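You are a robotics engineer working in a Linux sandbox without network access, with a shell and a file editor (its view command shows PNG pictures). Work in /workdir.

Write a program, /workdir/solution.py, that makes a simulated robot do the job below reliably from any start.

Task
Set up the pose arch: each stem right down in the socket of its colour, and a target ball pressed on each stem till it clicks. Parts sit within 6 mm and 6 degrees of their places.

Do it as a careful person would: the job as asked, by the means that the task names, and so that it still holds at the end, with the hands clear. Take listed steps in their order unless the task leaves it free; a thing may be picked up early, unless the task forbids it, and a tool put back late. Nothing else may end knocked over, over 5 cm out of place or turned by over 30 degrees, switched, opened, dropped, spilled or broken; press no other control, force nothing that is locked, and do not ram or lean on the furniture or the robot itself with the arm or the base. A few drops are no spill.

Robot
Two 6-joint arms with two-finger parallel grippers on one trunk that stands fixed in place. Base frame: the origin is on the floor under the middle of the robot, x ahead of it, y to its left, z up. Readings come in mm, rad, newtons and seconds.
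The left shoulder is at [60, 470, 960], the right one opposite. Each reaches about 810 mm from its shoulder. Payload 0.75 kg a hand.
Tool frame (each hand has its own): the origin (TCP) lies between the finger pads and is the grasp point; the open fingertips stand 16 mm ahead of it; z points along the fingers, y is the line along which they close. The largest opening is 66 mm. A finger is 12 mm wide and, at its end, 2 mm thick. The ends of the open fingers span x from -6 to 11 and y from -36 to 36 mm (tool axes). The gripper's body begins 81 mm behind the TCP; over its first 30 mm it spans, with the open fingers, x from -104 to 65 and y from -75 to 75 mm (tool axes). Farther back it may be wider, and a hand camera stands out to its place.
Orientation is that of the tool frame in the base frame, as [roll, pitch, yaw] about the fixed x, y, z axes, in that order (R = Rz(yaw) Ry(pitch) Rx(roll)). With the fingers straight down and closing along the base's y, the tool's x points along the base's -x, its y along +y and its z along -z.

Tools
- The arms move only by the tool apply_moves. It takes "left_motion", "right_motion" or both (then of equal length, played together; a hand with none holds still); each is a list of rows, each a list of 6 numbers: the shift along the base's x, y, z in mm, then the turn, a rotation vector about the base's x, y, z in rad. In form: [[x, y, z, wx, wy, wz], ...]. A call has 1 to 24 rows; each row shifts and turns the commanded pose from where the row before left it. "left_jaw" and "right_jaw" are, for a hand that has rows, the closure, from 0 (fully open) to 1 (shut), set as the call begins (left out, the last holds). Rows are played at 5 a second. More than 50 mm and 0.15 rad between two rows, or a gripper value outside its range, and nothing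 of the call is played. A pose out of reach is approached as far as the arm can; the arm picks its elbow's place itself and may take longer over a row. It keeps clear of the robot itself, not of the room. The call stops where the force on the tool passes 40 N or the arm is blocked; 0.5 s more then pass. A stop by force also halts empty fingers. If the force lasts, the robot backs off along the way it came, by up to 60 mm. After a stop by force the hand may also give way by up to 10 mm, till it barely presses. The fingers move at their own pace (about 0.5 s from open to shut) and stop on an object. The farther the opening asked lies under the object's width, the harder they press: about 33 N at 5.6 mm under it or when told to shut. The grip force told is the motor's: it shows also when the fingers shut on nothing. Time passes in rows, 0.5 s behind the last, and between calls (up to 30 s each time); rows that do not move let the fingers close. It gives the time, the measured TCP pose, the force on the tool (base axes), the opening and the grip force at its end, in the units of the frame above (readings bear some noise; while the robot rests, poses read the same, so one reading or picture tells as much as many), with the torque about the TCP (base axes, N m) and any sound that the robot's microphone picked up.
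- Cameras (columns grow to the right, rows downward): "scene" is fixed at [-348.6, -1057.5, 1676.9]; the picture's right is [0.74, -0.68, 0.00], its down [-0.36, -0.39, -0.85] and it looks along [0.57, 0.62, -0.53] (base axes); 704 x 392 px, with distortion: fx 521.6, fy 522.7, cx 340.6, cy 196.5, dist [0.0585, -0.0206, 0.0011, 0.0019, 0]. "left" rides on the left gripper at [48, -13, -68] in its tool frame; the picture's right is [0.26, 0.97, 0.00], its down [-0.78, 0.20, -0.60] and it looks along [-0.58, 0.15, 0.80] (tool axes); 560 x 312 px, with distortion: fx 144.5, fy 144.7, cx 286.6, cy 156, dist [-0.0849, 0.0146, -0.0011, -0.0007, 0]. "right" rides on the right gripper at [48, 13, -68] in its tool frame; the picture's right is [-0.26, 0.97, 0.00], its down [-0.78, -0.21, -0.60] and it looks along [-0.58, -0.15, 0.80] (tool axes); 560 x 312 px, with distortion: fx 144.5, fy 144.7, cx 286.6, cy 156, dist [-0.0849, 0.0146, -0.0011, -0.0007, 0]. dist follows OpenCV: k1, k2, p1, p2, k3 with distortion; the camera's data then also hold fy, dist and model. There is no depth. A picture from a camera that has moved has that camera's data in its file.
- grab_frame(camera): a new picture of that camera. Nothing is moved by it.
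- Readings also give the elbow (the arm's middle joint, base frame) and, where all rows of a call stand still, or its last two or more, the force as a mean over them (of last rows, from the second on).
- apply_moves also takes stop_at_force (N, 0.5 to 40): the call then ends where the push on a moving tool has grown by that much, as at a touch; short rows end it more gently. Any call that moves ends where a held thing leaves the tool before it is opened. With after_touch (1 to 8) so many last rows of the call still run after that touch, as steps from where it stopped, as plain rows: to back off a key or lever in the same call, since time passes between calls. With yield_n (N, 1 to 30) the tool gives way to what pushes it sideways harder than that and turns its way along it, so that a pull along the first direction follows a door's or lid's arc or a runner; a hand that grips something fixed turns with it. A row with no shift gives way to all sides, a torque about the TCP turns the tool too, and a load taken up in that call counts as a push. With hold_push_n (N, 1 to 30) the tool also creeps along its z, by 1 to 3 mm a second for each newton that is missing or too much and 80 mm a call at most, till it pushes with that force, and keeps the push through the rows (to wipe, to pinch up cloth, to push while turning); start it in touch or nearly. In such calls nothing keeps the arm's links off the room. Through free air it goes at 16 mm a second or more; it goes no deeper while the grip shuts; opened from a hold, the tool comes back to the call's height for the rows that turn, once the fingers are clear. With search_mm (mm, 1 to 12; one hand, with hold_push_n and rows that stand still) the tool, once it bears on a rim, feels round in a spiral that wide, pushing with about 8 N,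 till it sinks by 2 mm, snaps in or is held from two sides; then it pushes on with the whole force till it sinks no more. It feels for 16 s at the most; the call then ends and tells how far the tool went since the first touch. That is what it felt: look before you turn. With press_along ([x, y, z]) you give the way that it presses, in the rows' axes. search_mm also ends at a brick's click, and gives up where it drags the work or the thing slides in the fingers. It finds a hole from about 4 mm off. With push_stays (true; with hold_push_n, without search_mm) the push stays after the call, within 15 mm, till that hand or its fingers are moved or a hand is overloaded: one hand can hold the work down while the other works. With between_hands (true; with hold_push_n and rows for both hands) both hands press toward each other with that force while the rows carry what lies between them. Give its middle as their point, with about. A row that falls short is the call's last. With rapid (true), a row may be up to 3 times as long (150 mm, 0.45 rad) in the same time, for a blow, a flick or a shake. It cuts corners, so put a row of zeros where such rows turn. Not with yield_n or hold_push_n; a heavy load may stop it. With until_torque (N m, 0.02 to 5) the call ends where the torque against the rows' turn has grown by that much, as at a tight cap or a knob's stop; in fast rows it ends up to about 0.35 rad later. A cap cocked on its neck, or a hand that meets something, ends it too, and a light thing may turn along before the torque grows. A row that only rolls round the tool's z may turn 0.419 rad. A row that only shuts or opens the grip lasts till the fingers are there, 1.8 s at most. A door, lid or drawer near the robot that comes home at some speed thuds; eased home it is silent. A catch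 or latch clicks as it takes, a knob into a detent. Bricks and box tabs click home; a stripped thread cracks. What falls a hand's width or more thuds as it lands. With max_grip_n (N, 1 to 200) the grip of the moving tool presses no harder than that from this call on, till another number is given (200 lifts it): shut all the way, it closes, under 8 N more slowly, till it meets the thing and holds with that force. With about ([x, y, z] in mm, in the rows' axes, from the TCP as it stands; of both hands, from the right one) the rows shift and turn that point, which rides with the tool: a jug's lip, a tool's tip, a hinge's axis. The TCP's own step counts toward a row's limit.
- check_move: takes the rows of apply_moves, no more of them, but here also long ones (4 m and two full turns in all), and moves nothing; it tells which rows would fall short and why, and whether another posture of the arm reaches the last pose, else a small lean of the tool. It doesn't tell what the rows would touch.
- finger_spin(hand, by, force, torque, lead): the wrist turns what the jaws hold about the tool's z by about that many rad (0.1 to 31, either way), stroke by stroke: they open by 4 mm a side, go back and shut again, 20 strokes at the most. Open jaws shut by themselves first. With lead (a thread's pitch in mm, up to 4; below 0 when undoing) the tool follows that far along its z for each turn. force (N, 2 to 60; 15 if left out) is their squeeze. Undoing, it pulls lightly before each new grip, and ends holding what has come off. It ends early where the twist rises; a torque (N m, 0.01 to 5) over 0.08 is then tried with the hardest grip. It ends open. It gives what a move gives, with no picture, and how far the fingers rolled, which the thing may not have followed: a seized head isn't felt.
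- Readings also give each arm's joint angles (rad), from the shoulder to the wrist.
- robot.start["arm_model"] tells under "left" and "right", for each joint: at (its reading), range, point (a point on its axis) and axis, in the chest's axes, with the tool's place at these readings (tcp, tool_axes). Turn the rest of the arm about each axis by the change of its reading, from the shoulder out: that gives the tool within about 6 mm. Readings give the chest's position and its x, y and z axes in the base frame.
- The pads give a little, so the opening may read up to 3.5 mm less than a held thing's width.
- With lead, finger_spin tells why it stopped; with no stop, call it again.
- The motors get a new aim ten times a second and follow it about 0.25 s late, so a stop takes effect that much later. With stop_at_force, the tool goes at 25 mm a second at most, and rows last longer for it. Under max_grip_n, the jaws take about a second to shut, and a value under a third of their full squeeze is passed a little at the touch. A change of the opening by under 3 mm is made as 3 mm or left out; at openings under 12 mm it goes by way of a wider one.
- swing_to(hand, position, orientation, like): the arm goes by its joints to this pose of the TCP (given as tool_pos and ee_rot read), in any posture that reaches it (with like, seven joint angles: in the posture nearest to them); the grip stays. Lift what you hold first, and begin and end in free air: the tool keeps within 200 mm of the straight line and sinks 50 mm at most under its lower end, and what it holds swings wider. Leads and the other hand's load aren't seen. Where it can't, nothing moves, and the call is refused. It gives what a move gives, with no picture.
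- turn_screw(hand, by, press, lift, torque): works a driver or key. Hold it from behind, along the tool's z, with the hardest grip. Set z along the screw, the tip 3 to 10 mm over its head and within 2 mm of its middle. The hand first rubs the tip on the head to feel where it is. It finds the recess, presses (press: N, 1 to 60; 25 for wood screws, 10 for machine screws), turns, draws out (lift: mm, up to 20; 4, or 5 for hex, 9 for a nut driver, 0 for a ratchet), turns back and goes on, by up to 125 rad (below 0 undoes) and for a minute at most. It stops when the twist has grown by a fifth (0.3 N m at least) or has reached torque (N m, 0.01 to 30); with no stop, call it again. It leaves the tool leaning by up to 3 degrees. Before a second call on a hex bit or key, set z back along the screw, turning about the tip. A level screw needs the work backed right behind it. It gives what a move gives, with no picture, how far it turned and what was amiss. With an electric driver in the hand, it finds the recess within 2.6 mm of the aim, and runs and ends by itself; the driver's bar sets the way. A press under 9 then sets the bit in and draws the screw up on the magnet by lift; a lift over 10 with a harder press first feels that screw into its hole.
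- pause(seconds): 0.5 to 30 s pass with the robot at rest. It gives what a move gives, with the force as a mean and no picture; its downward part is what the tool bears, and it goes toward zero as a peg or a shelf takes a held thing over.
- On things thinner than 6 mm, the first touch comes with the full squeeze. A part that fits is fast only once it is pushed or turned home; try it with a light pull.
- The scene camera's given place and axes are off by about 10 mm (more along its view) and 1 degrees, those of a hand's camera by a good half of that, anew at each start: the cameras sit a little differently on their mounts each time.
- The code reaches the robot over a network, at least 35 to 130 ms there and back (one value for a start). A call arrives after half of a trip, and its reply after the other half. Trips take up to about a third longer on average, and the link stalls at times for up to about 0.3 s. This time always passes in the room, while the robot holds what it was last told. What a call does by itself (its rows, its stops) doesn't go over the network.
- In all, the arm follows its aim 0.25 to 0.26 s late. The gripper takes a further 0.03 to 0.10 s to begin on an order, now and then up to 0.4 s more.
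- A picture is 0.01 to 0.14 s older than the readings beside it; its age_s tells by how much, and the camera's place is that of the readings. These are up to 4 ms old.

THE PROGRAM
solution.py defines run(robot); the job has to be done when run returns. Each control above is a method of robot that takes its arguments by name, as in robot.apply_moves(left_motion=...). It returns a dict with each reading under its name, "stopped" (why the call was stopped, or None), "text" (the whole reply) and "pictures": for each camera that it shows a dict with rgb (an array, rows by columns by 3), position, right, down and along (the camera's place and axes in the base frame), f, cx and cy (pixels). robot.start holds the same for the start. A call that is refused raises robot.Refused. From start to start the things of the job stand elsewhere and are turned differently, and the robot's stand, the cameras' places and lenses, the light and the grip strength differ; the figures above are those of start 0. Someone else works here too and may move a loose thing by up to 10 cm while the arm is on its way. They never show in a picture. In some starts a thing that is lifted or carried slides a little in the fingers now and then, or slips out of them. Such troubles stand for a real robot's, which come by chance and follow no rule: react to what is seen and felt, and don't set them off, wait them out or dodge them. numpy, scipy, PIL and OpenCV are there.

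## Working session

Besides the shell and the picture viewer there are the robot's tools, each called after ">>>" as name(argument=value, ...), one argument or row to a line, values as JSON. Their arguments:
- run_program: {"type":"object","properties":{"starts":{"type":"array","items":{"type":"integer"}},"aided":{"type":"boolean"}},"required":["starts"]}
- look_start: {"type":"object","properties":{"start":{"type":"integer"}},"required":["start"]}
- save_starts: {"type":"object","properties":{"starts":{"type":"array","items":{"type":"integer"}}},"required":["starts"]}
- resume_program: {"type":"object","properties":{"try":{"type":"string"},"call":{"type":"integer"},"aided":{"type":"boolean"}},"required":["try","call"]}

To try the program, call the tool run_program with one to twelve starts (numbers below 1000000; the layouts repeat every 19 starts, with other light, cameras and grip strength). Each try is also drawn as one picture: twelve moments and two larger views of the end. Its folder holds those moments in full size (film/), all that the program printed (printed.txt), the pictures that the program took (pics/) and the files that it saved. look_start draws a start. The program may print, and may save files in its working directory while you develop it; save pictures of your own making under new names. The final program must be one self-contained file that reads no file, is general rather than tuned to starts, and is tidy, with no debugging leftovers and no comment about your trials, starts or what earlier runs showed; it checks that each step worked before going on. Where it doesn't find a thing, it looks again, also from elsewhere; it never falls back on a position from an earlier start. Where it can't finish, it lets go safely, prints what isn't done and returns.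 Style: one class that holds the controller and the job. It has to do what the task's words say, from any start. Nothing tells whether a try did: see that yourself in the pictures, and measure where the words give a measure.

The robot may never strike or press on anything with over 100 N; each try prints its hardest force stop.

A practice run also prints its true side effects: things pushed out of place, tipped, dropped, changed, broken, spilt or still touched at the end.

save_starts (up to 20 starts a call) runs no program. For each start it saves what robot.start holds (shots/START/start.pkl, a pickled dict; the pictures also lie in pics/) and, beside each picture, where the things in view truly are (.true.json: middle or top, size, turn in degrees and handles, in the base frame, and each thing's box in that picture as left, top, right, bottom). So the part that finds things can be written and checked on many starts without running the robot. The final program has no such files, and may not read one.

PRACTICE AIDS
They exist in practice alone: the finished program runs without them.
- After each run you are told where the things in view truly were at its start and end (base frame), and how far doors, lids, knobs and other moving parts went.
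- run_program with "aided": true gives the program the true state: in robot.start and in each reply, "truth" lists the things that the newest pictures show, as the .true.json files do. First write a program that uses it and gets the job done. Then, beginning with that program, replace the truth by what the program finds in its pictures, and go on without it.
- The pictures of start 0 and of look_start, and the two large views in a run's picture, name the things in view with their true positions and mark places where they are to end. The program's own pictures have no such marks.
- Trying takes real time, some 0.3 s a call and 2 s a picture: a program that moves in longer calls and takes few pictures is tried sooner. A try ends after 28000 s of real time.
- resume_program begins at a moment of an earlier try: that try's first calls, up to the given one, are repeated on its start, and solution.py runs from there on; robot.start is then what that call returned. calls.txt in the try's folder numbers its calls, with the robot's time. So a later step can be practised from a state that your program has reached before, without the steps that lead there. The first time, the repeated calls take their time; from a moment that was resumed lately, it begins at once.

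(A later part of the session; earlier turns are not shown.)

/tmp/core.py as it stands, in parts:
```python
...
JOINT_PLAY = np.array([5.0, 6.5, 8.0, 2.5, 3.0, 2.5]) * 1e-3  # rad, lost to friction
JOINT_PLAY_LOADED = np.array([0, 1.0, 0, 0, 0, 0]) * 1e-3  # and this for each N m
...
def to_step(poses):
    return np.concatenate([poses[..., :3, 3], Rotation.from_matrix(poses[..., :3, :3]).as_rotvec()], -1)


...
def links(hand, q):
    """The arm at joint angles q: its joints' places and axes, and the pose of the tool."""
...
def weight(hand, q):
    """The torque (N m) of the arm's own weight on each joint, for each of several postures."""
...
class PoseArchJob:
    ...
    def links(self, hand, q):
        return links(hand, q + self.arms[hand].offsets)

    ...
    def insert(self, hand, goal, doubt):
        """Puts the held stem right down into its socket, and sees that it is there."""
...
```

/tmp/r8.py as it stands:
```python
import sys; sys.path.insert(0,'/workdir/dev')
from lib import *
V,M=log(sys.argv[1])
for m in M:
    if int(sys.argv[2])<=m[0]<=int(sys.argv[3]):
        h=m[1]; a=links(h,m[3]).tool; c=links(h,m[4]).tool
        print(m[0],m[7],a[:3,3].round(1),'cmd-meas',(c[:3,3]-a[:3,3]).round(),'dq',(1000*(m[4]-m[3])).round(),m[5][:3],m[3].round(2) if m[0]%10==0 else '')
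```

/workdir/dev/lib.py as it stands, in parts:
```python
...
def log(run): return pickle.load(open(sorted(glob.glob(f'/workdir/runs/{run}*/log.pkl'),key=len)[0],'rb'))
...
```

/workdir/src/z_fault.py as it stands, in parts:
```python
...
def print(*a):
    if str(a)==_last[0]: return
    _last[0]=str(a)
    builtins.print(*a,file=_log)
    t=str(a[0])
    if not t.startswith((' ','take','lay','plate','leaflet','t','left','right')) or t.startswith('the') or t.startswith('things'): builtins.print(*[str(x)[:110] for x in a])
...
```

View /workdir/v/a.png

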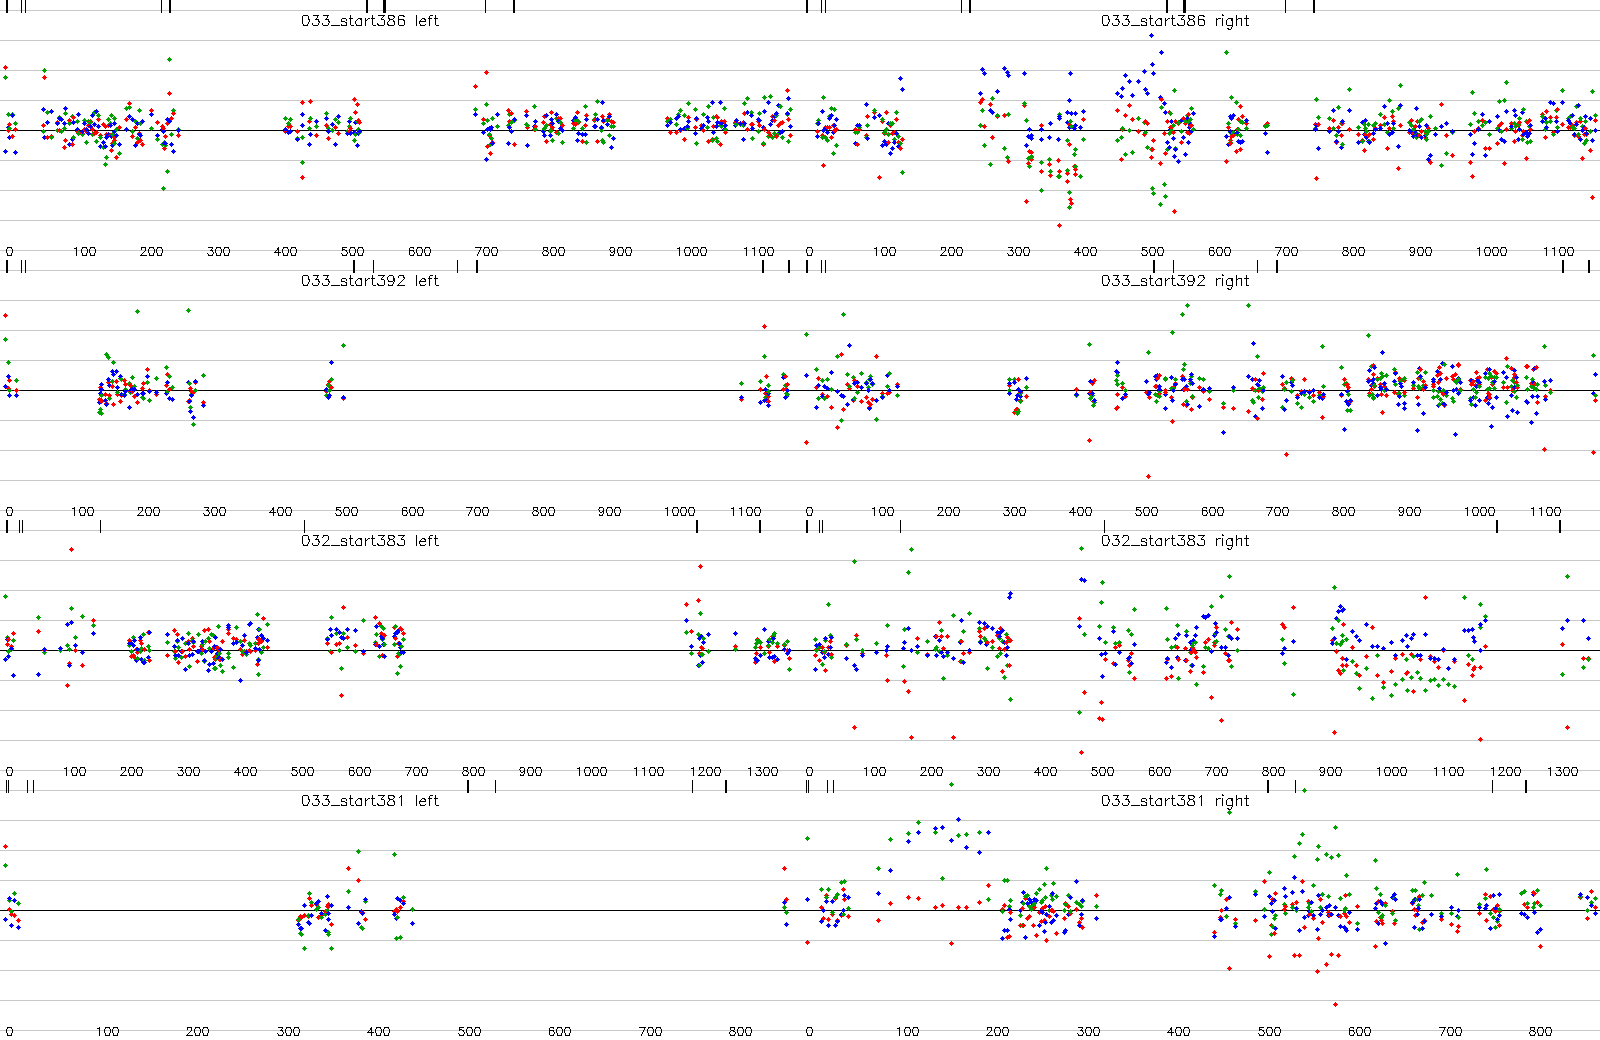

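```bash
cd /workdir && sed -n '212,255p' runs/033_start386/calls.txt | tr '\n' ';'; echo; grep -n "#2[0-5][0-9] \|#1[3-9][0-9] " runs/033_start386/log.txt | cut -c1-260 | head -20; python /tmp/r8.py 033_start386 128 140 | cut -c1-200;  python /tmp/r8.py 033_start386 228 256 | cut -c1-200; cat src/z_fault.py
```

```text
212 390.5 s apply_moves;213 391.6 s apply_moves;214 393.0 s apply_moves;215 394.2 s apply_moves;216 395.5 s apply_moves;217 396.7 s apply_moves;218 398.7 s apply_moves;219 400.6 s apply_moves;220 402.6 s apply_moves;221 403.8 s apply_moves;222 404.9 s apply_moves;223 406.1 s apply_moves;224 407.3 s apply_moves;225 408.4 s apply_moves;226 409.8 s apply_moves;227 411.2 s apply_moves;228 412.7 s apply_moves;229 412.8 s grab_frame;230 414.4 s apply_moves;231 420.2 s apply_moves;232 421.2 s apply_moves;233 422.3 s swing_to;234 423.4 s swing_to;235 428.0 s apply_moves;236 428.0 s grab_frame;237 429.3 s apply_moves;238 430.7 s apply_moves;239 431.6 s apply_moves;240 432.6 s apply_moves;241 433.6 s apply_moves;242 434.9 s apply_moves;243 436.5 s apply_moves;244 436.5 s grab_frame;245 442.2 s apply_moves;246 443.3 s swing_to;247 444.4 s swing_to;248 447.8 s apply_moves;249 447.9 s grab_frame;250 450.4 s apply_moves;251 452.2 s apply_moves;252 453.2 s apply_moves;253 454.2 s apply_moves;254 455.7 s apply_moves;255 457.2 s apply_moves;
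128 follow [184.8 263.  919.2] cmd-meas [-2. -2.  2.] dq [ -9. -10.   4.   5.  -6.  -5.] [ 0.4 -3.9  1.1] 
130 follow [ 340.3  519.8 1039.2] cmd-meas [4. 1. 6.] dq [  3.  -1. -18.  -3.   1.  -9.] [-3.9 -1.1 -4.2] [ 0.18 -0.24  1.9   0.    1.48  0.18]
131 follow [ 181.5 -281.9  916.1] cmd-meas [-3.  4.  1.] dq [18. -1. -2. -5. -2. 19.] [1.3 5.4 0.4] 
133 follow [ 340.8 -520.2 1040.9] cmd-meas [ 3. -2.  5.] dq [ -6.  -4. -11.   2.  -5.   6.] [-5.   1.5 -3.2] 
134 follow [360.  427.4 918.1] cmd-meas [ 3. -1.  7.] dq [  4. -12. -10. -14.   1.  24.] [ 5.5 -0.2 -0.1] 
136 follow [ 340.6  518.7 1039.3] cmd-meas [3. 2. 6.] dq [  9.  -3. -17.  -4.   0.  -5.] [-5.6 -1.8 -3.4] 
137 follow [ 363.  -446.5  921.4] cmd-meas [0. 4. 3.] dq [ 17. -10.   6. -11. -13.  19.] [5.7 0.2 0.5] 
139 follow [ 341.  -520.2 1042. ] cmd-meas [ 2. -2.  3.] dq [-4. -5. -6. -1. -8.  9.] [-5.3  1.5 -3.7] 
140 follow [236.8 458.2 935.4] cmd-meas [ 2. -0. -0.] dq [ -4.  -1.   3.   1. -13.  -3.] [4.7 1.6 0.9] [-0.01 -0.73  2.62 -0.06  1.01  0.11]
228 follow [448.2 185.5 820.3] cmd-meas [ 6. -0. 14.] dq [  2. -27.  -7.  -1.   4.   3.] [ 5.9 -2.  -6.6] 
230 jaws [447.9 185.6 820.3] cmd-meas [ 6. -1. 10.] dq [  0. -14. -14.  -7.   5.  -2.] [ 2.1 -0.8 -2.7] [-0.22  0.84  1.79 -1.61  1.35  2.69]
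232 follow [511.1 469.4 813.7] cmd-meas [ 7.  0. 11.] dq [  1. -19.  -4.   1. -14.  -8.] [ 7.7  0.2 -3.8] 
235 follow [314.5 367.1 837.9] cmd-meas [ 0. -1.  1.] dq [-0. -1.  2. -7. -3.  1.] [0.5 0.  1.8] 
237 follow [314.  356.8 834.8] cmd-meas [ 1. -2.  4.] dq [ -4. -15.   4.  -9.  -1.  10.] [ 3.9  2.1 -3.7] 
238 follow [311.1 334.8 819.5] cmd-meas [ 1. -2.  1.] dq [-5.  2. -5. -3. -9.  3.] [2.4 1.8 2.8] 
239 follow [314.  326.1 814.1] cmd-meas [ 4. -3.  2.] dq [-10.  -4.  -9.  -9.  -2.  10.] [-3.2 -0.5  4.5] 
240 follow [312.2 322.5 812.8] cmd-meas [-1. -3.  2.] dq [-9. -5.  3. -8. -1.  5.] [1.9 1.5 3.2] [ 0.06  0.4   2.43  1.89 -1.03 -0.29]
241 follow [310.9 322.3 812.3] cmd-meas [ 1. -3.  5.] dq [-10. -18.   0.  -3.  -3.  -3.] [ 3.   0.7 -3.2] 
242 jaws [311.1 322.2 812.2] cmd-meas [ 4. -1.  3.] dq [-3. -9. -8. -1. -3. -2.] [-0.3  0.8  1.3] 
243 follow [311.8 320.8 857.4] cmd-meas [ 6. -1.  7.] dq [ -1. -17. -14.  -1.  -5.   0.] [-1.2  0.5 -5.8] 
245 follow [531.  181.4 989.8] cmd-meas [ 4. -3. 11.] dq [ -1.  -4. -22.  11.   0. -16.] [-5.7  3.9  0.5] 
248 follow [321.4 -40.  840.5] cmd-meas [ 1. -6.  8.] dq [ -3.  -4. -16.  -7.  -0.   8.] [-3.4  6.   0.9] 
250 follow [317.7 -65.6 764.9] cmd-meas [ 3. -8. 11.] dq [ -1.  -9. -18.  -6.  -2.   2.] [-4.   7.8  2.9] [-1.03  0.84  1.39 -0.62  0.5  -1.99]
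251 follow [319.4 -67.5 753.8] cmd-meas [ 4. -5. 10.] dq [  2. -12.  -8. -10.  -1.  11.] [-2.1  2.6  3.3] 
252 follow [318.3 -66.5 752.7] cmd-meas [ 5. -6. 21.] dq [  3. -35.   2. -15.  -1.  16.] [ 5.1 -7.3 -4.2] 
253 follow [317.9 -65.9 752.6] cmd-meas [ 5. -6. 21.] dq [  3. -33.  -2.  -7.   3.  11.] [ 5.  -9.  -4.6] 
254 jaws [317.9 -65.9 752.7] cmd-meas [ 3. -7. 16.] dq [ -1. -21.  -9.  -4.  -1.   2.] [ 1.7 -4.2 -0.4] 
255 jaws [317.8 -66.  752.8] cmd-meas [ 4. -7. 16.] dq [ -1. -21. -10.   2.  -1.  -2.] [-0.2  1.  -0.2] 
256 follow [314.4 -40.8 788. ] cmd-meas [ 8. -5. 21.] dq [  6. -32.  -7.   1.  -2.   4.] [ 5.3 -8.3 -5.4] 

import sys,pickle,time,builtins,json; sys.path.insert(0,'/workdir/dev')
import devjob
S6=np.array([1,1,1,57.3,57.3,57.3])
_log=open('log.txt','w',buffering=1)
_last=[None]
def print(*a):
    if str(a)==_last[0]: return
    _last[0]=str(a)
    builtins.print(*a,file=_log)
    t=str(a[0])
    if not t.startswith((' ','take','lay','plate','leaflet','t','left','right')) or t.startswith('the') or t.startswith('things'): builtins.print(*[str(x)[:110] for x in a])
devjob.print=print
CFG=json.load(open('/workdir/dev/faults.json'))
def run(robot):
    rng=np.random.default_rng(int(robot.start['pictures']['scene']['rgb'].sum()))
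    class F(devjob.wrap(PoseArchJob,globals())):
        drop=None; left=CFG['most']
        def take(s,part,hand,grip,stops):
            s.drop=None; s.was=0
            if s.left>0 and rng.random()<CFG['drop_stem' if part.colour else 'drop_ball']:
                s.drop=int(rng.integers(2,6) if rng.random()<CFG['early'] else rng.integers(6,45))
            return super().take(part,hand,grip,stops)
        def fetch(s,goal,parts):
            if s.left>0 and parts and parts[0].state=='loose' and not getattr(s,'was',0) and rng.random()<CFG['move']:
                s.was=1
                p=min(parts,key=lambda part: norm(part.pose[:3,3]-goal.pose[:3,3])); a=rng.random()*6.283; r=rng.uniform(15,100); c=p.pose[:3,3]; s.left-=1
                p.pose=shift(r*np.cos(a),r*np.sin(a))@shift(*c)@turn('z',rng.uniform(-30,30))@shift(*-c)@p.pose
                print('FAULT moved',p.name,round(r),s.calls)
            return super().fetch(goal,parts)
        def play(s,hand,aims,**o):
            arm=s.arms[hand]
            if arm.load is not None and s.drop is not None and not o:
                if len(aims)>s.drop:
                    n,s.drop=s.drop,None; s.left-=1
                    if n: super().play(hand,aims[:n])
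                    print('FAULT drop',arm.load.name,carry(inv(s.arch.pose),carry(s.carried(hand),arm.load.hull.mean(0))).round(),s.calls)
                    super().play(hand,np.repeat(arm.aim[None],4,0),**{hand+'_jaw':1-(arm.load.thickness+14)/66})
                    super().play(hand,np.repeat(arm.aim[None],2,0),**{hand+'_jaw':1})
                    raise Setback('FAULT stop')
                s.drop-=len(aims)
            return super().play(hand,aims,**o)
    J=F(robot)
    try: J.run()
    finally:
        J.save()
        L=open('log.txt').read().split('\n')
        builtins.print('pecks',[int(l.split()[4]) for l in L if 'PECK' in l and ' in ' in l],'misses',sum('PECK' in l and ' miss ' in l for l in L),'takes',sum(l.startswith('take') for l in L))
```

```bash
cd /workdir && cat > /tmp/r21.py <<'EOF'
import sys; sys.path.insert(0,'/workdir/dev')
from lib import *
V,M=log(sys.argv[1]); h=sys.argv[2]
for m in M:
    if int(sys.argv[3])<=m[0]<=int(sys.argv[4]) and m[1]==h:
        q0,q,cm=m[2:5]; W=weight(h,q[None])[0]
        pred=q+np.sign(q-q0)*(JOINT_PLAY+JOINT_PLAY_LOADED*abs(W))-W*np.array([0,3.1,3.1,12,8,0])*1e-3
        A,B=links(h,cm).tool,links(h,pred).tool
        print(m[0],m[7],B[:3,3].round(),'dpos',(A[:3,3]-B[:3,3]).round(),'drot',(to_step(A@inv(B))[3:]*1000).round(),'dq',(1000*(cm-pred)).round(),q.round(2),m[6])
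EOF
python /tmp/r21.py 033_start386 right 125 335 | cut -c1-200; grep -n "FAULT\|^the\|text" runs/033_start386/log.txt | head -20 | cut -c1-220
```

```text
125 follow [ 360. -283.  919.] dpos [-2.  0. -1.] drot [-4. -1.  2.] dq [ 7. -2.  6. -9.  2. 10.] [ 0.74 -0.11  2.29 -0.59  0.64 -0.39] 66.0
127 follow [ 343. -522. 1052.] dpos [-0. -0. -1.] drot [ 2.  2. -8.] dq [-1.  1.  3.  1. -1.  7.] [-0.18 -0.24  1.9  -0.    1.48 -0.18] 66.0
131 follow [ 181. -280.  920.] dpos [-3.  1. -2.] drot [-1.  2. -6.] dq [13. 13. -1.  1.  0. 21.] [ 1.45 -0.39  2.56 -0.63  1.   -0.28] 66.0
133 follow [ 344. -522. 1047.] dpos [-1. -0. -1.] drot [-1. -3. -4.] dq [-1. -4.  8. -0. -7.  3.] [-0.18 -0.24  1.89  0.    1.49 -0.18] 66.0
137 follow [ 365. -445.  928.] dpos [-2.  3. -4.] drot [ 4.  6. -1.] dq [12.  6.  8. -9. -7. 21.] [ 0.11 -0.34  2.51 -0.12  0.46 -0.31] 66.0
139 follow [ 344. -522. 1048.] dpos [-1. -0. -2.] drot [-4. -2. -5.] dq [  1.  -5.  13.  -4. -11.   7.] [-0.18 -0.24  1.89  0.    1.49 -0.18] 66.0
143 follow [ 194. -434.  927.] dpos [-4. -1. -5.] drot [-6. -4. 17.] dq [ 51. -22.  21. -19.  17.  34.] [ 0.78 -1.14  2.85 -0.4   1.09 -0.12] 66.0
146 follow [ 345. -523. 1046.] dpos [-2.  1. -1.] drot [ -3. -14.  14.] dq [  3. -17.  20.  -0. -17. -10.] [-0.18 -0.23  1.89 -0.    1.5  -0.16] 66.0
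257 jaws [ 346. -526. 1047.] dpos [-2.  4. -2.] drot [ -0. -16.  15.] dq [ 11. -17.  22.   3. -20.  -4.] [-0.18 -0.22  1.87 -0.    1.51 -0.16] 32.0
260 follow [ 280. -142.  805.] dpos [-4. -1. -3.] drot [ 6.  8. 11.] dq [  5.  -3.  17.   6. -16.  -9.] [ 1.04  0.71  1.49 -0.13  1.45 -0.17] 32.0
262 follow [ 246. -134.  814.] dpos [-2.  1. -6.] drot [ 9.  1. 12.] dq [  6.   5.   9.   2. -23.  -6.] [ 1.11  0.69  1.52 -0.1   1.45 -0.1 ] 32.0
264 follow [ 314. -156.  810.] dpos [-2.  0. -4.] drot [10.  6. 20.] dq [  4.  -1.  14.   2. -21. -16.] [ 0.97  0.73  1.44 -0.16  1.48 -0.21] 32.0
266 follow [ 288. -145.  950.] dpos [-3. -0. -6.] drot [ 2. -1.  8.] dq [  6.  -1.  22.  -0. -24.  -2.] [ 0.96  0.19  1.74  0.    1.22 -0.07] 32.0
268 follow [ 286. -115.  877.] dpos [-2. -1. -7.] drot [ 1. -5. 19.] dq [  1.   9.  21. -39. -34.  25.] [ 1.09  0.16  2.17 -0.53  0.38 -0.01] 32.0
270 follow [290. -36. 859.] dpos [-3.  1. -4.] drot [ 2.  2. 20.] dq [  7.  -2.  17.  -2. -21.  -4.] [ 1.27  0.72  1.27 -0.48  1.39 -0.14] 32.0
272 follow [381. -85. 871.] dpos [-2.  1. -6.] drot [10. -5. 13.] dq [  4.  -3.  25.   2. -30. -16.] [ 0.8   0.73  1.15  0.19  1.46 -0.26] 32.0
274 follow [335. -14. 822.] dpos [-3.  1. -5.] drot [ 8.  6. 14.] dq [  3.  -0.  18.   7. -24.  -9.] [ 1.09  0.95  0.9  -0.17  1.5  -0.44] 32.0
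276 follow [ 366. -189.  805.] dpos [-1.  2. -4.] drot [  8. -11.   6.] dq [  5.  13.   5.  31.  -7. -44.] [ 0.42  0.51  2.08  1.22  0.8  -1.08] 32.0
278 jaws [ 366. -192.  796.] dpos [-5.  2.  0.] drot [ 10. -20.  10.] dq [  9.  -9.  23.  34. -12. -47.] [ 0.42  0.51  2.08  1.19  0.8  -1.04] 32.0
279 follow [324. -38. 810.] dpos [-2. -2. -9.] drot [-2. 11.  6.] dq [  0.   6.  18.   6. -19.  -3.] [ 1.11  0.99  0.89 -0.24  1.63 -0.4 ] 32.0
281 follow [291. -37. 815.] dpos [-3. -0. -5.] drot [2. 6. 8.] dq [  3.   0.  15.   4. -16.  -4.] [ 1.16  0.95  1.   -0.21  1.58 -0.33] 32.0
283 follow [361. -43. 811.] dpos [-3.  2. -5.] drot [ 6.  6. 22.] dq [  5.  -1.  16.   3. -21. -13.] [ 1.06  1.07  0.73 -0.26  1.7  -0.47] 32.0
285 follow [323. -37. 809.] dpos [-1. -1. -4.] drot [2. 5. 6.] dq [ -1.  -1.  15.   3. -15.  -4.] [ 1.11  1.04  0.85 -0.23  1.65 -0.41] 32.0
286 follow [333. -53. 789.] dpos [-3.  2. -6.] drot [ 3.  6. 13.] dq [  6.   6.   7.   4. -15.  -5.] [ 1.09  1.02  0.95 -0.24  1.57 -0.4 ] 32.0
287 follow [328. -60. 764.] dpos [-3.  1. -6.] drot [ 5.  5. 13.] dq [  5.   3.  13.   3. -19.  -6.] [ 1.09  1.03  0.98 -0.23  1.53 -0.4 ] 32.0
288 follow [330. -62. 762.] dpos [-3. -0. -6.] drot [ 4.  6. 17.] dq [  4.   2.  17.   1. -22. -10.] [ 1.09  1.03  0.98 -0.24  1.53 -0.4 ] 32.2
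289 follow [327. -54. 776.] dpos [ -1.  -5. -14.] drot [-10.  18.   5.] dq [ -6.  20.  15.   6. -20. -10.] [ 1.09  1.03  0.99 -0.24  1.52 -0.4 ] 32.0
290 follow [329. -56. 771.] dpos [ -3.  -6. -16.] drot [-14.  17.  10.] dq [ -1.  19.  23.   4. -24.  -8.] [ 1.09  1.03  0.99 -0.24  1.52 -0.4 ] 32.0
291 follow [329. -56. 771.] dpos [ -3.  -6. -16.] drot [-14.  17.  10.] dq [ -1.  19.  23.   4. -24.  -8.] [ 1.09  1.03  0.99 -0.24  1.52 -0.4 ] 32.0
292 jaws [326. -56. 767.] dpos [ 1. -1. -2.] drot [17.  2.  1.] dq [ -5. -13.  28.   6. -31.  -2.] [ 1.09  1.03  0.98 -0.24  1.53 -0.4 ] 10.8
293 follow [330. -58. 800.] dpos [-3.  0. -7.] drot [ 2.  7. 20.] dq [  5.   3.  18.   1. -24. -12.] [ 1.09  0.99  0.98 -0.24  1.57 -0.41] 10.8
294 follow [330. -58. 789.] dpos [-2.  0.  4.] drot [14. -1. 21.] dq [  5. -27.  35.  -1. -25. -12.] [ 1.09  0.99  0.98 -0.24  1.57 -0.41] 24.8
295 follow [328. -56. 795.] dpos [-1. -2. -1.] drot [ 6.  6. 17.] dq [ -0. -12.  27.   2. -22. -14.] [ 1.09  0.99  0.98 -0.24  1.57 -0.41] 0.0
296 follow [ 280. -137.  949.] dpos [-1.  0. -6.] drot [ 1.  1. 14.] dq [  1.   5.  14.   2. -20. -14.] [ 0.99  0.19  1.74  0.01  1.21 -0.58] 0.0
298 follow [ 323. -107.  873.] dpos [-1.  1. -5.] drot [ 5. -6. 21.] dq [  3.   7.  10.   5. -24. -22.] [ 0.93  0.3   1.86  0.05  0.73 -0.64] 0.0
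300 follow [291. -34. 855.] dpos [-2. -0. -5.] drot [ 2.  1. 13.] dq [  4.  -0.  17.  -2. -21.   1.] [ 1.27  0.73  1.27 -0.48  1.39 -0.14] 0.0
302 follow [380. -87. 863.] dpos [-1.  4. -2.] drot [19. -9. 19.] dq [  5.  -2.   8.   5. -23. -20.] [ 0.8   0.74  1.16  0.19  1.45 -0.27] 0.0
304 follow [ 357. -205.  790.] dpos [ -6.   0. -13.] drot [-10.   5.  18.] dq [  9.  32.   3.  14.  -9. -36.] [ 0.39  0.52  2.14  1.3   0.78 -0.15] 0.0
307 follow [330. -12. 821.] dpos [-3.  0. -4.] drot [ 2.  6. 12.] dq [  4.  -0.  14.   5. -15.  -7.] [ 1.12  0.88  1.04 -0.22  1.37 -0.39] 0.0
309 jaws [334. -16. 832.] dpos [ -5.   5. -11.] drot [ 3.  9. 26.] dq [ 10.  18.   1.   7. -22. -14.] [ 1.12  0.88  1.05 -0.22  1.37 -0.39] 32.0
310 follow [328. -41. 806.] dpos [-3.  1. -4.] drot [ 7.  7. 14.] dq [  4.  -4.  19.   6. -21.  -7.] [ 1.12  0.99  0.92 -0.24  1.6  -0.39] 32.0
312 follow [290. -36. 812.] dpos [-2. -0. -5.] drot [-0.  6. 11.] dq [  3.   2.  11.   2. -13.  -7.] [ 1.17  0.94  1.03 -0.22  1.55 -0.33] 32.0
314 follow [359. -41. 809.] dpos [-2.  1. -4.] drot [ 8.  7. 19.] dq [  4.  -5.  21.   6. -24. -11.] [ 1.07  1.06  0.76 -0.27  1.68 -0.46] 32.0
316 follow [326. -36. 810.] dpos [-2.  0. -4.] drot [ 3. 11.  8.] dq [  0.   2.  11.   8. -12.  -8.] [ 1.1   1.04  0.84 -0.22  1.66 -0.41] 32.0
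317 follow [331. -50. 787.] dpos [-2.  1. -4.] drot [ 3.  1. 12.] dq [  5.   0.  13.  -0. -17.  -4.] [ 1.09  1.03  0.93 -0.22  1.57 -0.41] 32.0
318 follow [332. -56. 777.] dpos [-2.  1. -4.] drot [ 4.  4. 10.] dq [  4.   4.   5.   3. -12.  -5.] [ 1.09  1.03  0.98 -0.23  1.53 -0.4 ] 32.0
319 follow [329. -60. 762.] dpos [-2.  0. -3.] drot [ 4.  4. 16.] dq [  3.  -0.  11.   1. -15. -11.] [ 1.09  1.03  0.98 -0.22  1.53 -0.4 ] 32.0
320 follow [327. -54. 766.] dpos [ 1. -6. -7.] drot [-3. 12.  6.] dq [ -8.  -1.  29.   3. -23. -11.] [ 1.09  1.03  0.98 -0.23  1.53 -0.4 ] 32.0
321 follow [327. -52. 776.] dpos [  0.  -7. -18.] drot [-20.  20.   5.] dq [ -8.  29.  12.   3. -17. -12.] [ 1.09  1.03  0.98 -0.23  1.53 -0.4 ] 31.8
322 follow [331. -56. 777.] dpos [ -3.  -3. -18.] drot [-14.  14.  12.] dq [  2.  29.  11.   1. -24.  -7.] [ 1.09  1.03  0.98 -0.22  1.53 -0.4 ] 32.0
323 follow [329. -55. 771.] dpos [ -2.  -5. -13.] drot [-9. 15.  8.] dq [ -3.  15.  19.   4. -21.  -9.] [ 1.09  1.03  0.98 -0.22  1.53 -0.4 ] 32.0
324 follow [329. -55. 765.] dpos [-2. -4. -7.] drot [-5. 16.  9.] dq [ -3.  -1.  27.   6. -18. -12.] [ 1.09  1.03  0.98 -0.22  1.53 -0.4 ] 32.0
325 follow [329. -55. 771.] dpos [ -2.  -5. -12.] drot [-9. 15.  8.] dq [ -3.  14.  19.   4. -21.  -9.] [ 1.09  1.03  0.98 -0.22  1.53 -0.4 ] 32.0
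326 follow [329. -55. 771.] dpos [ -2.  -5. -12.] drot [-9. 15.  8.] dq [ -3.  14.  19.   4. -21.  -9.] [ 1.09  1.03  0.98 -0.22  1.53 -0.4 ] 32.0
327 jaws [330. -57. 777.] dpos [ -3.   3. -11.] drot [ 7.  3. 20.] dq [  9.  16.   5.   1. -27.  -7.] [ 1.09  1.03  0.98 -0.22  1.54 -0.4 ] 10.8
328 follow [334. -56. 825.] dpos [-3.  1. -7.] drot [ 8.  9. 19.] dq [  4.  -1.  25.   6. -30. -11.] [ 1.08  0.96  0.97 -0.23  1.62 -0.42] 10.8
331 follow [ 406. -231.  882.] dpos [ -3.   1. -11.] drot [-24.   3.  -5.] dq [20. 40. -3. 24. 27. -8.] [ 0.84  0.3   2.48 -2.45  0.88 -2.7 ] 10.8
333 follow [ 447. -195.  882.] dpos [-2.  0. -4.] drot [-11.  -9.  -2.] dq [11. 14.  4.  7. 25. -4.] [ 0.82  0.36  2.29 -2.39  0.76 -2.8 ] 10.8
335 follow [ 443. -248.  842.] dpos [-1. -0. -3.] drot [ -7. -12.   0.] dq [ 6. 19.  1.  3. 28. -1.] [ 0.7   0.44  2.41 -2.64  0.89 -2.59] 10.8
22:FAULT drop green stem [ 16.  18. 184.] 61
23:   #62 text: heard: thud
24:FAULT stop
76:FAULT moved purple stem 80 256
89:FAULT drop purple stem [-133.  -70.   31.] 293
90:FAULT stop
173:   #602 text: heard: snap
179:the right arm has no clear way
181:the right arm has no clear way
183:the right arm has no clear way
185:the right arm has no clear way
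187:the right arm has no clear way
189:the right arm has no clear way
191:the right arm has no clear way
193:the right arm has no clear way
195:the right arm has no clear way
197:the right arm has no clear way
199:the right arm has no clear way
201:the right arm has no clear way
203:the right arm has no clear way
```

```bash
cd /workdir && cp solution.py /tmp/sol_keep.py && cat > solution.py <<'EOF'
def run(robot):
    print(robot.start["text"])
    print({k: v for k, v in robot.start.items() if k in ("stopped",)}, list(robot.start))
EOF
sed -n '141,146p' runs/033_start386/calls.txt; ls runs | tail -8
```

```text
141 285.5 s grab_frame
142 287.6 s apply_moves
143 290.7 s apply_moves
144 290.8 s grab_frame
145 292.2 s apply_moves
146 295.4 s apply_moves
032_start389
032_start392
033_start381
033_start383
033_start386
033_start389
033_start392
033_start394
```

>>> resume_program(
  try="033_start386",
  call=143,
)

```text
start 386: the program ran to its end; ended at 291 s after 0 calls; force stops 0; side effects: none; picture: runs/034_start386/film.png
truly, at the start (base frame, mm): red stem middle [320.0, 225.0, 788.0], turned -90.0 degrees; yellow stem middle [320.0, 360.0, 798.0], turned -90.0 degrees; green stem middle [320.0, 180.0, 808.0], turned -90.0 degrees; blue stem middle [320.0, 270.0, 798.0], turned -90.0 degrees; purple stem middle [320.0, 315.0, 788.0], turned -90.0 degrees; target ball middle [269.0, -113.0, 753.0], turned -95.0 degrees; target ball middle [439.0, -255.0, 753.0], turned -30.0 degrees; target ball middle [475.0, -312.0, 753.0], turned 66.0 degrees; target ball middle [406.0, -391.0, 753.0], turned 154.0 degrees; target ball middle [275.0, -423.0, 753.0], turned 86.0 degrees
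truly, at the end (base frame, mm): red stem middle [320.0, 225.0, 788.0], turned -90.0 degrees; yellow stem middle [320.0, 360.0, 798.0], turned -90.0 degrees; green stem middle [639.0, 120.0, 746.0], turned 103.0 degrees; blue stem middle [320.0, 270.0, 798.0], turned -90.0 degrees; purple stem middle [320.0, 315.0, 788.0], turned -90.0 degrees; target ball middle [269.0, -113.0, 753.0], turned -95.0 degrees; target ball middle [439.0, -255.0, 753.0], turned -30.0 degrees; target ball middle [475.0, -312.0, 753.0], turned 66.0 degrees; target ball middle [406.0, -391.0, 753.0], turned 154.0 degrees; target ball middle [275.0, -423.0, 753.0], turned 86.0 degrees
time: 290.7
left_tool_pos: [340.7, 521.3, 1041.3]
left_ee_rot: [3.14, 0.0, -3.138]
left_contact_force: [-4.2, -0.6, -2.9]
left_wrist_torque: [-0.08, -0.06, 0.1]
left_width: 0.0
left_grip_force: 21.6
left_joint angles: [-0.18, -0.241, 0.0, 1.894, -0.002, 1.489, -0.178]
left_elbow: [47.0, 468.2, 1266.1]
right_tool_pos: [192.9, -435.4, 925.3]
right_ee_rot: [-2.695, 0.257, -2.06]
right_contact_force: [2.5, 0.8, 2.7]
right_wrist_torque: [0.0, 0.12, -0.11]
right_width: 66.0
right_grip_force: 0.1
right_joint angles: [0.78, -1.141, 0.0, 2.845, -0.398, 1.094, -0.122]
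right_elbow: [-115.9, -644.0, 1139.1]
right joints allow a turn about the tool's z of: [0.0, 0.0]
chest position: [-0.1, 0.2, 960.0]
chest axes: [[1.0, 0.0, 0.0], [0.0, 1.0, 0.0], [0.0, 0.0, 1.0]]
{'stopped': None} ['stopped', 'text', 'time', 'left_tool_pos', 'left_ee_rot', 'left_contact_force', 'left_wrist_torque', 'left_width', 'left_grip_force', 'left_joint angles', 'left_elbow', 'right_tool_pos', 'right_ee_rot', 'right_contact_force', 'right_wrist_torque', 'right_width', 'right_grip_force', 'right_joint angles', 'right_elbow', "right joints allow a turn about the tool's z of", 'chest position', 'chest axes', 'pictures', 'arm_model']
```

```bash
cd /workdir && python /tmp/r21.py 033_start381 right 60 215 | grep follow | cut -c1-170 | awk 'NR%2==0' | head -30; python /tmp/r21.py 032_start383 right 860 930 | grep follow | cut -c1-170 | head -16
```

```text
62 follow [ 488. -129.  965.] dpos [-12.   8. -20.] drot [-27.  31.  27.] dq [ 25.  25.  15. -13.  -4.   2.] [ 0.39  0.47  1.59  1.15  0.95 -1.9 ] 10.9
66 follow [ 517. -124.  947.] dpos [-14.  10.  -5.] drot [-2. 37. 28.] dq [24.  6.  6.  1. 21. 16.] [ 0.41  0.58  1.4   0.95  0.98 -1.73] 11.6
69 follow [ 515. -124.  923.] dpos [-16.  13.  -5.] drot [-7. 37. 32.] dq [31.  4.  7. -6. 18. 23.] [ 0.41  0.59  1.42  0.97  0.96 -1.76] 11.9
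71 follow [ 516. -123.  938.] dpos [-17.  13.  -8.] drot [-10.  37.  39.] dq [31. 10.  6. -7. 20. 16.] [ 0.41  0.59  1.42  0.97  0.96 -1.76] 11.9
73 follow [ 516. -123.  938.] dpos [-17.  12. -14.] drot [-16.  52.  39.] dq [ 31.  22.   2. -10.  24.  23.] [ 0.41  0.59  1.42  0.98  0.96 -1.76] 11.9
75 follow [ 515. -123.  938.] dpos [-18.  14.  -8.] drot [-6. 41. 37.] dq [34.  8. 11.  1. 18. 15.] [ 0.41  0.6   1.41  0.97  0.96 -1.76] 11.7
77 follow [ 516. -123.  938.] dpos [-19.  14.  -8.] drot [-4. 45. 39.] dq [34.  8. 11.  3. 22. 15.] [ 0.41  0.6   1.41  0.97  0.96 -1.76] 11.7
79 follow [ 517. -121.  938.] dpos [-20.  13. -24.] drot [-23.  64.  46.] dq [33. 35.  9. -8. 25. 14.] [ 0.41  0.59  1.42  0.98  0.95 -1.77] 11.7
81 follow [ 527. -128.  930.] dpos [-4.  4.  0.] drot [-4. 14.  6.] dq [ 9.  2. -6. -7.  8. 19.] [ 0.4   0.61  1.37  0.96  1.   -1.74] 11.1
83 follow [ 515. -123.  940.] dpos [-22.  19.  -5.] drot [-6. 44. 51.] dq [44.  7.  2. -5. 29. 26.] [ 0.41  0.59  1.42  0.97  0.96 -1.76] 12.0
85 follow [ 510. -118.  943.] dpos [-22.  18. -14.] drot [-17.  49.  50.] dq [44. 21.  6. -8. 21. 20.] [ 0.42  0.58  1.42  0.97  0.96 -1.75] 12.4
87 follow [ 512. -116.  933.] dpos [-22.  17.  -7.] drot [-7. 42. 47.] dq [42.  5. 11. -1. 22. 18.] [ 0.42  0.58  1.42  0.97  0.96 -1.74] 12.7
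89 follow [ 512. -116.  932.] dpos [-24.  16. -10.] drot [-11.  50.  44.] dq [42.  4. 23. -0. 18. 18.] [ 0.42  0.58  1.42  0.97  0.96 -1.74] 12.7
91 follow [ 509. -117.  927.] dpos [-21.  17.  -6.] drot [-8. 38. 50.] dq [41.  6.  7. -5. 24. 17.] [ 0.42  0.58  1.42  0.97  0.96 -1.75] 12.8
93 follow [ 512. -121.  925.] dpos [-16.  11.  -9.] drot [-10.  41.  35.] dq [27. 12.  8. -5. 21. 15.] [ 0.42  0.59  1.42  0.98  0.96 -1.76] 12.8
95 follow [ 507. -116.  944.] dpos [-18.  16.  -6.] drot [-2. 33. 43.] dq [37.  8.  8.  6. 17.  7.] [ 0.42  0.58  1.42  0.96  0.97 -1.74] 13.0
97 follow [ 510. -113.  951.] dpos [-18.  14. -13.] drot [-8. 51. 38.] dq [32. 19.  8.  3. 22. 16.] [ 0.43  0.58  1.42  0.96  0.97 -1.74] 13.1
99 follow [ 510. -122.  931.] dpos [-10.   5.  -5.] drot [-12.  22.  21.] dq [ 15.   2.   7. -11.  12.  13.] [ 0.42  0.58  1.42  0.97  0.98 -1.74] 13.0
101 follow [ 513. -120.  936.] dpos [-13.   4. -10.] drot [-17.  36.  19.] dq [16.  1. 25. -8. 10. 13.] [ 0.42  0.58  1.42  0.97  0.98 -1.74] 13.1
103 follow [ 506. -117.  945.] dpos [-11.   7. -20.] drot [-16.  51.  21.] dq [18. 31.  7. -1. 13. 11.] [ 0.42  0.58  1.42  0.97  0.97 -1.74] 13.2
105 follow [ 506. -115.  927.] dpos [-16.  12.  -7.] drot [-11.  33.  40.] dq [31.  9.  4. -8. 20. 14.] [ 0.43  0.58  1.43  0.98  0.96 -1.75] 13.3
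107 follow [ 510. -122.  927.] dpos [-11.   6.  -6.] drot [-10.  26.  22.] dq [17.  4. 11. -6. 11. 10.] [ 0.42  0.58  1.42  0.98  0.97 -1.75] 13.0
109 follow [ 513. -119.  931.] dpos [-19.  10. -13.] drot [-19.  45.  31.] dq [30.  5. 27. -8. 11. 16.] [ 0.42  0.59  1.42  0.98  0.97 -1.76] 13.1
111 follow [ 513. -120.  928.] dpos [-12.   4.  -7.] drot [-7. 41. 17.] dq [14.  4. 16. -1. 18. 16.] [ 0.42  0.59  1.43  0.98  0.96 -1.76] 13.1
113 follow [ 507. -116.  923.] dpos [-19.  12.  -9.] drot [-15.  36.  48.] dq [ 33.  10.   7. -12.  24.  13.] [ 0.42  0.59  1.43  0.99  0.95 -1.77] 13.1
115 follow [ 510. -123.  941.] dpos [-11.   6.  -6.] drot [-7. 26. 22.] dq [17.  4. 11. -2. 12.  7.] [ 0.42  0.58  1.42  0.97  0.98 -1.75] 13.2
117 follow [ 510. -123.  941.] dpos [-12.   6. -21.] drot [-19.  53.  29.] dq [17. 34.  6. -6. 20.  8.] [ 0.42  0.58  1.43  0.97  0.97 -1.75] 13.4
119 follow [ 513. -121.  930.] dpos [-11.   6.  -4.] drot [-3. 30. 21.] dq [15.  4.  7. -0. 19. 12.] [ 0.42  0.58  1.43  0.98  0.96 -1.75] 13.2
121 follow [ 507. -117.  924.] dpos [-18.  12.  -9.] drot [-15.  36.  43.] dq [ 33.   9.   8. -12.  20.  16.] [ 0.42  0.58  1.43  0.99  0.96 -1.77] 13.1
123 follow [ 509. -122.  924.] dpos [-12.   5.  -7.] drot [-14.  36.  19.] dq [ 17.   4.  11. -11.  14.  21.] [ 0.42  0.59  1.43  0.99  0.96 -1.77] 13.1
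860 follow [ 418. -133.  923.] dpos [-0.  2. -2.] drot [ 8. -1. -3.] dq [  2.   4.   7.  12.  -9. -13.] [ 0.42  0.56  1.54  0.99  1.32 -2.57] 25.8
861 follow [ 416. -127.  922.] dpos [-1. -0. -2.] drot [6. 4. 3.] dq [ -1.   3.   7.   7.   2. -12.] [ 0.43  0.56  1.53  0.99  1.31 -2.57] 25.8
862 follow [ 416. -132.  918.] dpos [ 3.  2. -0.] drot [  9. -12.   7.] dq [  1.   9. -14.   4.   1. -13.] [ 0.43  0.56  1.53  0.99  1.31 -2.57] 25.8
863 follow [ 420. -130.  923.] dpos [-2.  2. -7.] drot [-1. -7.  8.] dq [  6.  10.   8.   1. -13. -21.] [ 0.43  0.57  1.53  1.    1.32 -2.57] 25.8
864 follow [ 412. -129.  934.] dpos [-0.  1. -1.] drot [ 9. -6.  1.] dq [  1.   2.   5.   9.  -6. -16.] [ 0.43  0.56  1.53  0.99  1.32 -2.56] 25.8
865 follow [ 416. -136.  934.] dpos [-1.  2. -3.] drot [ 6. -9.  5.] dq [  4.   2.   8.   6.  -9. -19.] [ 0.42  0.56  1.54  0.99  1.32 -2.57] 25.8
866 follow [ 412. -133.  933.] dpos [-1.  2. -2.] drot [11.  1.  5.] dq [  2.   6.   2.  12.   0. -15.] [ 0.42  0.55  1.54  0.99  1.32 -2.57] 25.8
867 follow [ 415. -130.  924.] dpos [-1.  0. -2.] drot [ 5. -4.  0.] dq [  1.  -1.  10.   6.  -7. -14.] [ 0.42  0.56  1.54  0.99  1.32 -2.57] 25.8
868 follow [ 411. -131.  917.] dpos [3. 3. 3.] drot [ 16. -18.   4.] dq [  1.   2. -11.   9.  -2. -16.] [ 0.42  0.56  1.54  0.99  1.32 -2.58] 25.8
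869 follow [ 415. -128.  922.] dpos [ 0.  0. -3.] drot [ 4. -3. -4.] dq [ -0.   3.   9.   7. -11. -13.] [ 0.42  0.57  1.53  0.99  1.32 -2.58] 25.8
870 follow [ 417. -132.  931.] dpos [ -0.   4. -14.] drot [-6. 13. 10.] dq [  7.  38. -12.   2.  -4. -12.] [ 0.42  0.57  1.53  0.99  1.31 -2.58] 25.8
871 follow [ 411. -131.  932.] dpos [ 2. -0. -1.] drot [ 9.  1. -8.] dq [-4.  4.  1. 11. -4. -8.] [ 0.43  0.56  1.54  0.98  1.31 -2.57] 25.8
872 follow [ 415. -135.  934.] dpos [-1.  1. -3.] drot [8. 6. 4.] dq [ -1.   9.   2.   9.   3. -12.] [ 0.42  0.55  1.54  0.98  1.31 -2.57] 25.8
873 follow [ 418. -134.  926.] dpos [-2.  1. -3.] drot [5. 4. 2.] dq [  2.   5.   8.   8.  -3. -12.] [ 0.42  0.55  1.54  0.99  1.31 -2.57] 25.8
874 follow [ 418. -135.  926.] dpos [-3.  1. -5.] drot [3. 3. 6.] dq [  3.   4.  14.   6.  -5. -17.] [ 0.42  0.55  1.54  0.99  1.32 -2.57] 25.8
875 follow [ 415. -131.  926.] dpos [-3. -0. -4.] drot [1. 4. 1.] dq [  1.   2.  14.   5.  -6. -12.] [ 0.42  0.55  1.54  0.99  1.32 -2.57] 25.8
```

```bash
cd /workdir && grep -v "   push" runs/033_start381/log.txt | sed -n '18,62p' | cut -c1-200;  python /tmp/r21.py 033_start381 right 50 70 | cut -c1-170
```

```text
  change [ 0.82 -0.28  1.69  0.49  0.19  0.18]
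  width 10.8 33.3
  grip 0.85 [ 0.56  0.06  0.34 -0.28 -2.    0.66] 
FAULT drop green stem [-140.  199.  107.] 57
FAULT stop
  aim 101.0 120.0 [ 0.9  -2.09  1.26 -0.44 -0.56 -0.37]
  grip 0.39 [ 3.03  0.5   1.91  0.28 -5.17  0.22] SLID
  aim 283.0 335.0 [ 0.84 -1.28  0.77 -0.39 -0.61 -0.18]
  aim 389.0 473.0 [ 0.7  -1.27  0.98 -0.43 -0.55 -0.3 ]
  PECK green right stem 0 miss spot -0.50 0.03 at 3.87 -9.96 z 33.88 slope 1.00 80
  PECK green right stem 1 miss spot -0.50 0.03 at -2.18 -2.90 z 36.78 slope 1.00 93
  PECK green right stem 2 miss spot -0.50 0.03 at -2.50 -0.81 z 34.40 slope 1.00 113
  PECK green right stem 3 miss spot 0.00 0.00 at -1.56 -0.39 z 35.21 slope 1.00 124
  PECK green right stem 4 miss spot 0.75 -0.05 at 0.06 0.58 z 35.10 slope 1.00 143
  PECK green right stem 5 miss spot 4.26 -0.03 at 3.44 1.26 z 35.48 slope 1.00 151
  PECK green right stem 6 miss spot 4.74 -0.31 at 4.95 0.46 z 34.26 slope 1.00 161
  PECK green right stem 7 miss spot 1.73 -0.36 at 2.96 -0.00 z 35.49 slope 1.00 169
  PECK green right stem 8 miss spot 0.97 -0.56 at 1.46 -0.58 z 35.79 slope 1.00 178
  PECK green right stem 9 miss spot -3.48 0.48 at -3.43 0.59 z 35.64 slope 1.00 192
  PECK green right stem 10 miss spot 4.94 -1.08 at 4.35 -0.18 z 35.96 slope 1.00 202
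  PECK green right stem 11 miss spot -0.05 -0.75 at -0.82 0.62 z 34.81 slope 1.00 217
lay green stem right [-215.     -0.     19.9    90.01  155.9    -0.  ] 219
  grip 0.47 [  5.37   0.15   4.87  -0.41 -13.06   0.43] SLID
the green stem can't be laid down as planned
lay green stem right [-236.8  -106.29   58.8  -121.79   72.25   61.44] 222
  grip 0.46 [5.68 0.26 7.4  0.1  0.59 0.27] SLID
   #237 text: heard: thud
take green stem right [  58.35    0.     41.95   -0.   -123.01   -0.  ] [ 0.68  0.25  2.26  0.56  0.68 -1.91] 238
  locate [54.  1.] [209.  16.]
  lost green stem [-227.09 -136.74    5.82]
things near the green stem aren't where they were
  spot green stem 1 1.0 72.0 [-203.02 -169.95    5.95 -262.23  -71.71    5.95]
  spot green stem 4 1.0 395.0 [-203.02 -169.95    5.95 -262.23  -71.71    5.95]
  fit 0 0 [237.  23.] [286.  30.] 1 0.99
  fit 180 0 [231.  10.] [282.  37.] 3 0.74
take green stem right [ 61.     0.    13.    -0.   -90.01  -0.  ] [ 0.81  0.35  2.26  0.05  0.51 -1.37] 257
  locate [146.   6.] [165.   6.]
  change [-0.45 -0.38  1.6  -0.74  3.53  0.1 ]
  width 10.9 33.1
  grip 0.89 [-0.86  0.15  0.01  0.01  0.17 -0.22] 
lay green stem right [-215.    -35.     12.4    90.01 -155.9     0.  ] 271
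  grip 0.95 [ 0.01  0.07  0.01  0.02 -0.04 -0.  ] 
take green stem right [  58.35    0.     48.95   -0.   -123.01   -0.  ] [ 0.96  0.9   1.3  -0.06  1.52 -0.12] 278
  locate [137.  13.] [161.  17.]
  change [-0.51 -0.24  1.01  0.44 -1.27 -0.02]
50 follow [369.  50. 849.] dpos [ 0. -1. -1.] drot [-2. -1.  4.] dq [-2.  1. -1. -7.  3.  2.] [ 0.85  0.71  1.6   1.58  0.58 -2.11] 32.0
51 follow [369.  72. 837.] dpos [-0. -0. -1.] drot [-1.  7. -2.] dq [-1.  2.  0. -0.  2.  6.] [ 0.88  0.78  1.51  1.58  0.56 -2.08] 32.0
52 follow [368.  82. 831.] dpos [ 1. -1. -1.] drot [-1.  6. -4.] dq [-2.  2. -0. -0.  2.  5.] [ 0.89  0.81  1.47  1.57  0.55 -2.06] 32.0
53 follow [374.  80. 829.] dpos [-5.  3. -1.] drot [-6.  5.  2.] dq [ 11.   3.  -4. -10.  -7.  19.] [ 0.89  0.82  1.46  1.57  0.55 -2.06] 32.0
54 follow [369.  84. 829.] dpos [-0. -1. -1.] drot [-1.  7. -4.] dq [-1.  1.  3.  3.  0.  3.] [ 0.89  0.82  1.45  1.56  0.55 -2.05] 32.0
55 jaws [369.  84. 842.] dpos [ 4. -2. -9.] drot [-8.  8. -2.] dq [ -8.  19. -10.  -5.   5.   3.] [ 0.89  0.82  1.45  1.56  0.55 -2.05] 10.8
56 follow [367.  81. 883.] dpos [-0.  0.  0.] drot [ 1. 12.  3.] dq [ -2.   3.  -8. -10.  11.  18.] [ 0.89  0.73  1.47  1.43  0.55 -1.89] 10.8
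58 follow [374.  82. 890.] dpos [-7. -0. -7.] drot [-17.  13.   9.] dq [  8.   3.   9. -16.   2.  18.] [ 0.89  0.73  1.47  1.43  0.55 -1.89] 24.8
59 follow [365.  81. 884.] dpos [ 2.  0. -0.] drot [-2.  5. -3.] dq [ -2.   4.  -7. -10.   2.  16.] [ 0.89  0.73  1.47  1.43  0.55 -1.89] 10.9
60 follow [ 510. -163.  968.] dpos [ 0.  1. -2.] drot [1. 0. 3.] dq [ 1.  6. -4.  1.  0. -3.] [ 0.32  0.51  1.49  1.07  1.07 -1.84] 10.9
62 follow [ 488. -129.  965.] dpos [-12.   8. -20.] drot [-27.  31.  27.] dq [ 25.  25.  15. -13.  -4.   2.] [ 0.39  0.47  1.59  1.15  0.95 -1.9 ] 10.9
64 follow [ 545. -126.  941.] dpos [0. 2. 0.] drot [0. 7. 2.] dq [  2.   6. -12.  -3.   7.  11.] [ 0.37  0.67  1.29  1.04  1.04 -1.77] 10.9
66 follow [ 517. -124.  947.] dpos [-14.  10.  -5.] drot [-2. 37. 28.] dq [24.  6.  6.  1. 21. 16.] [ 0.41  0.58  1.4   0.95  0.98 -1.73] 11.6
67 follow [ 519. -128.  945.] dpos [-20.  16. -23.] drot [-22.  60.  49.] dq [40. 37.  4. -8. 21. 15.] [ 0.41  0.58  1.41  0.97  0.97 -1.76] 11.7
69 follow [ 515. -124.  923.] dpos [-16.  13.  -5.] drot [-7. 37. 32.] dq [31.  4.  7. -6. 18. 23.] [ 0.41  0.59  1.42  0.97  0.96 -1.76] 11.9
70 follow [ 521. -127.  928.] dpos [-22.  16.  -4.] drot [-5. 34. 37.] dq [41. -8. 24.  0. 10. 17.] [ 0.4   0.59  1.41  0.97  0.97 -1.76] 11.9
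```

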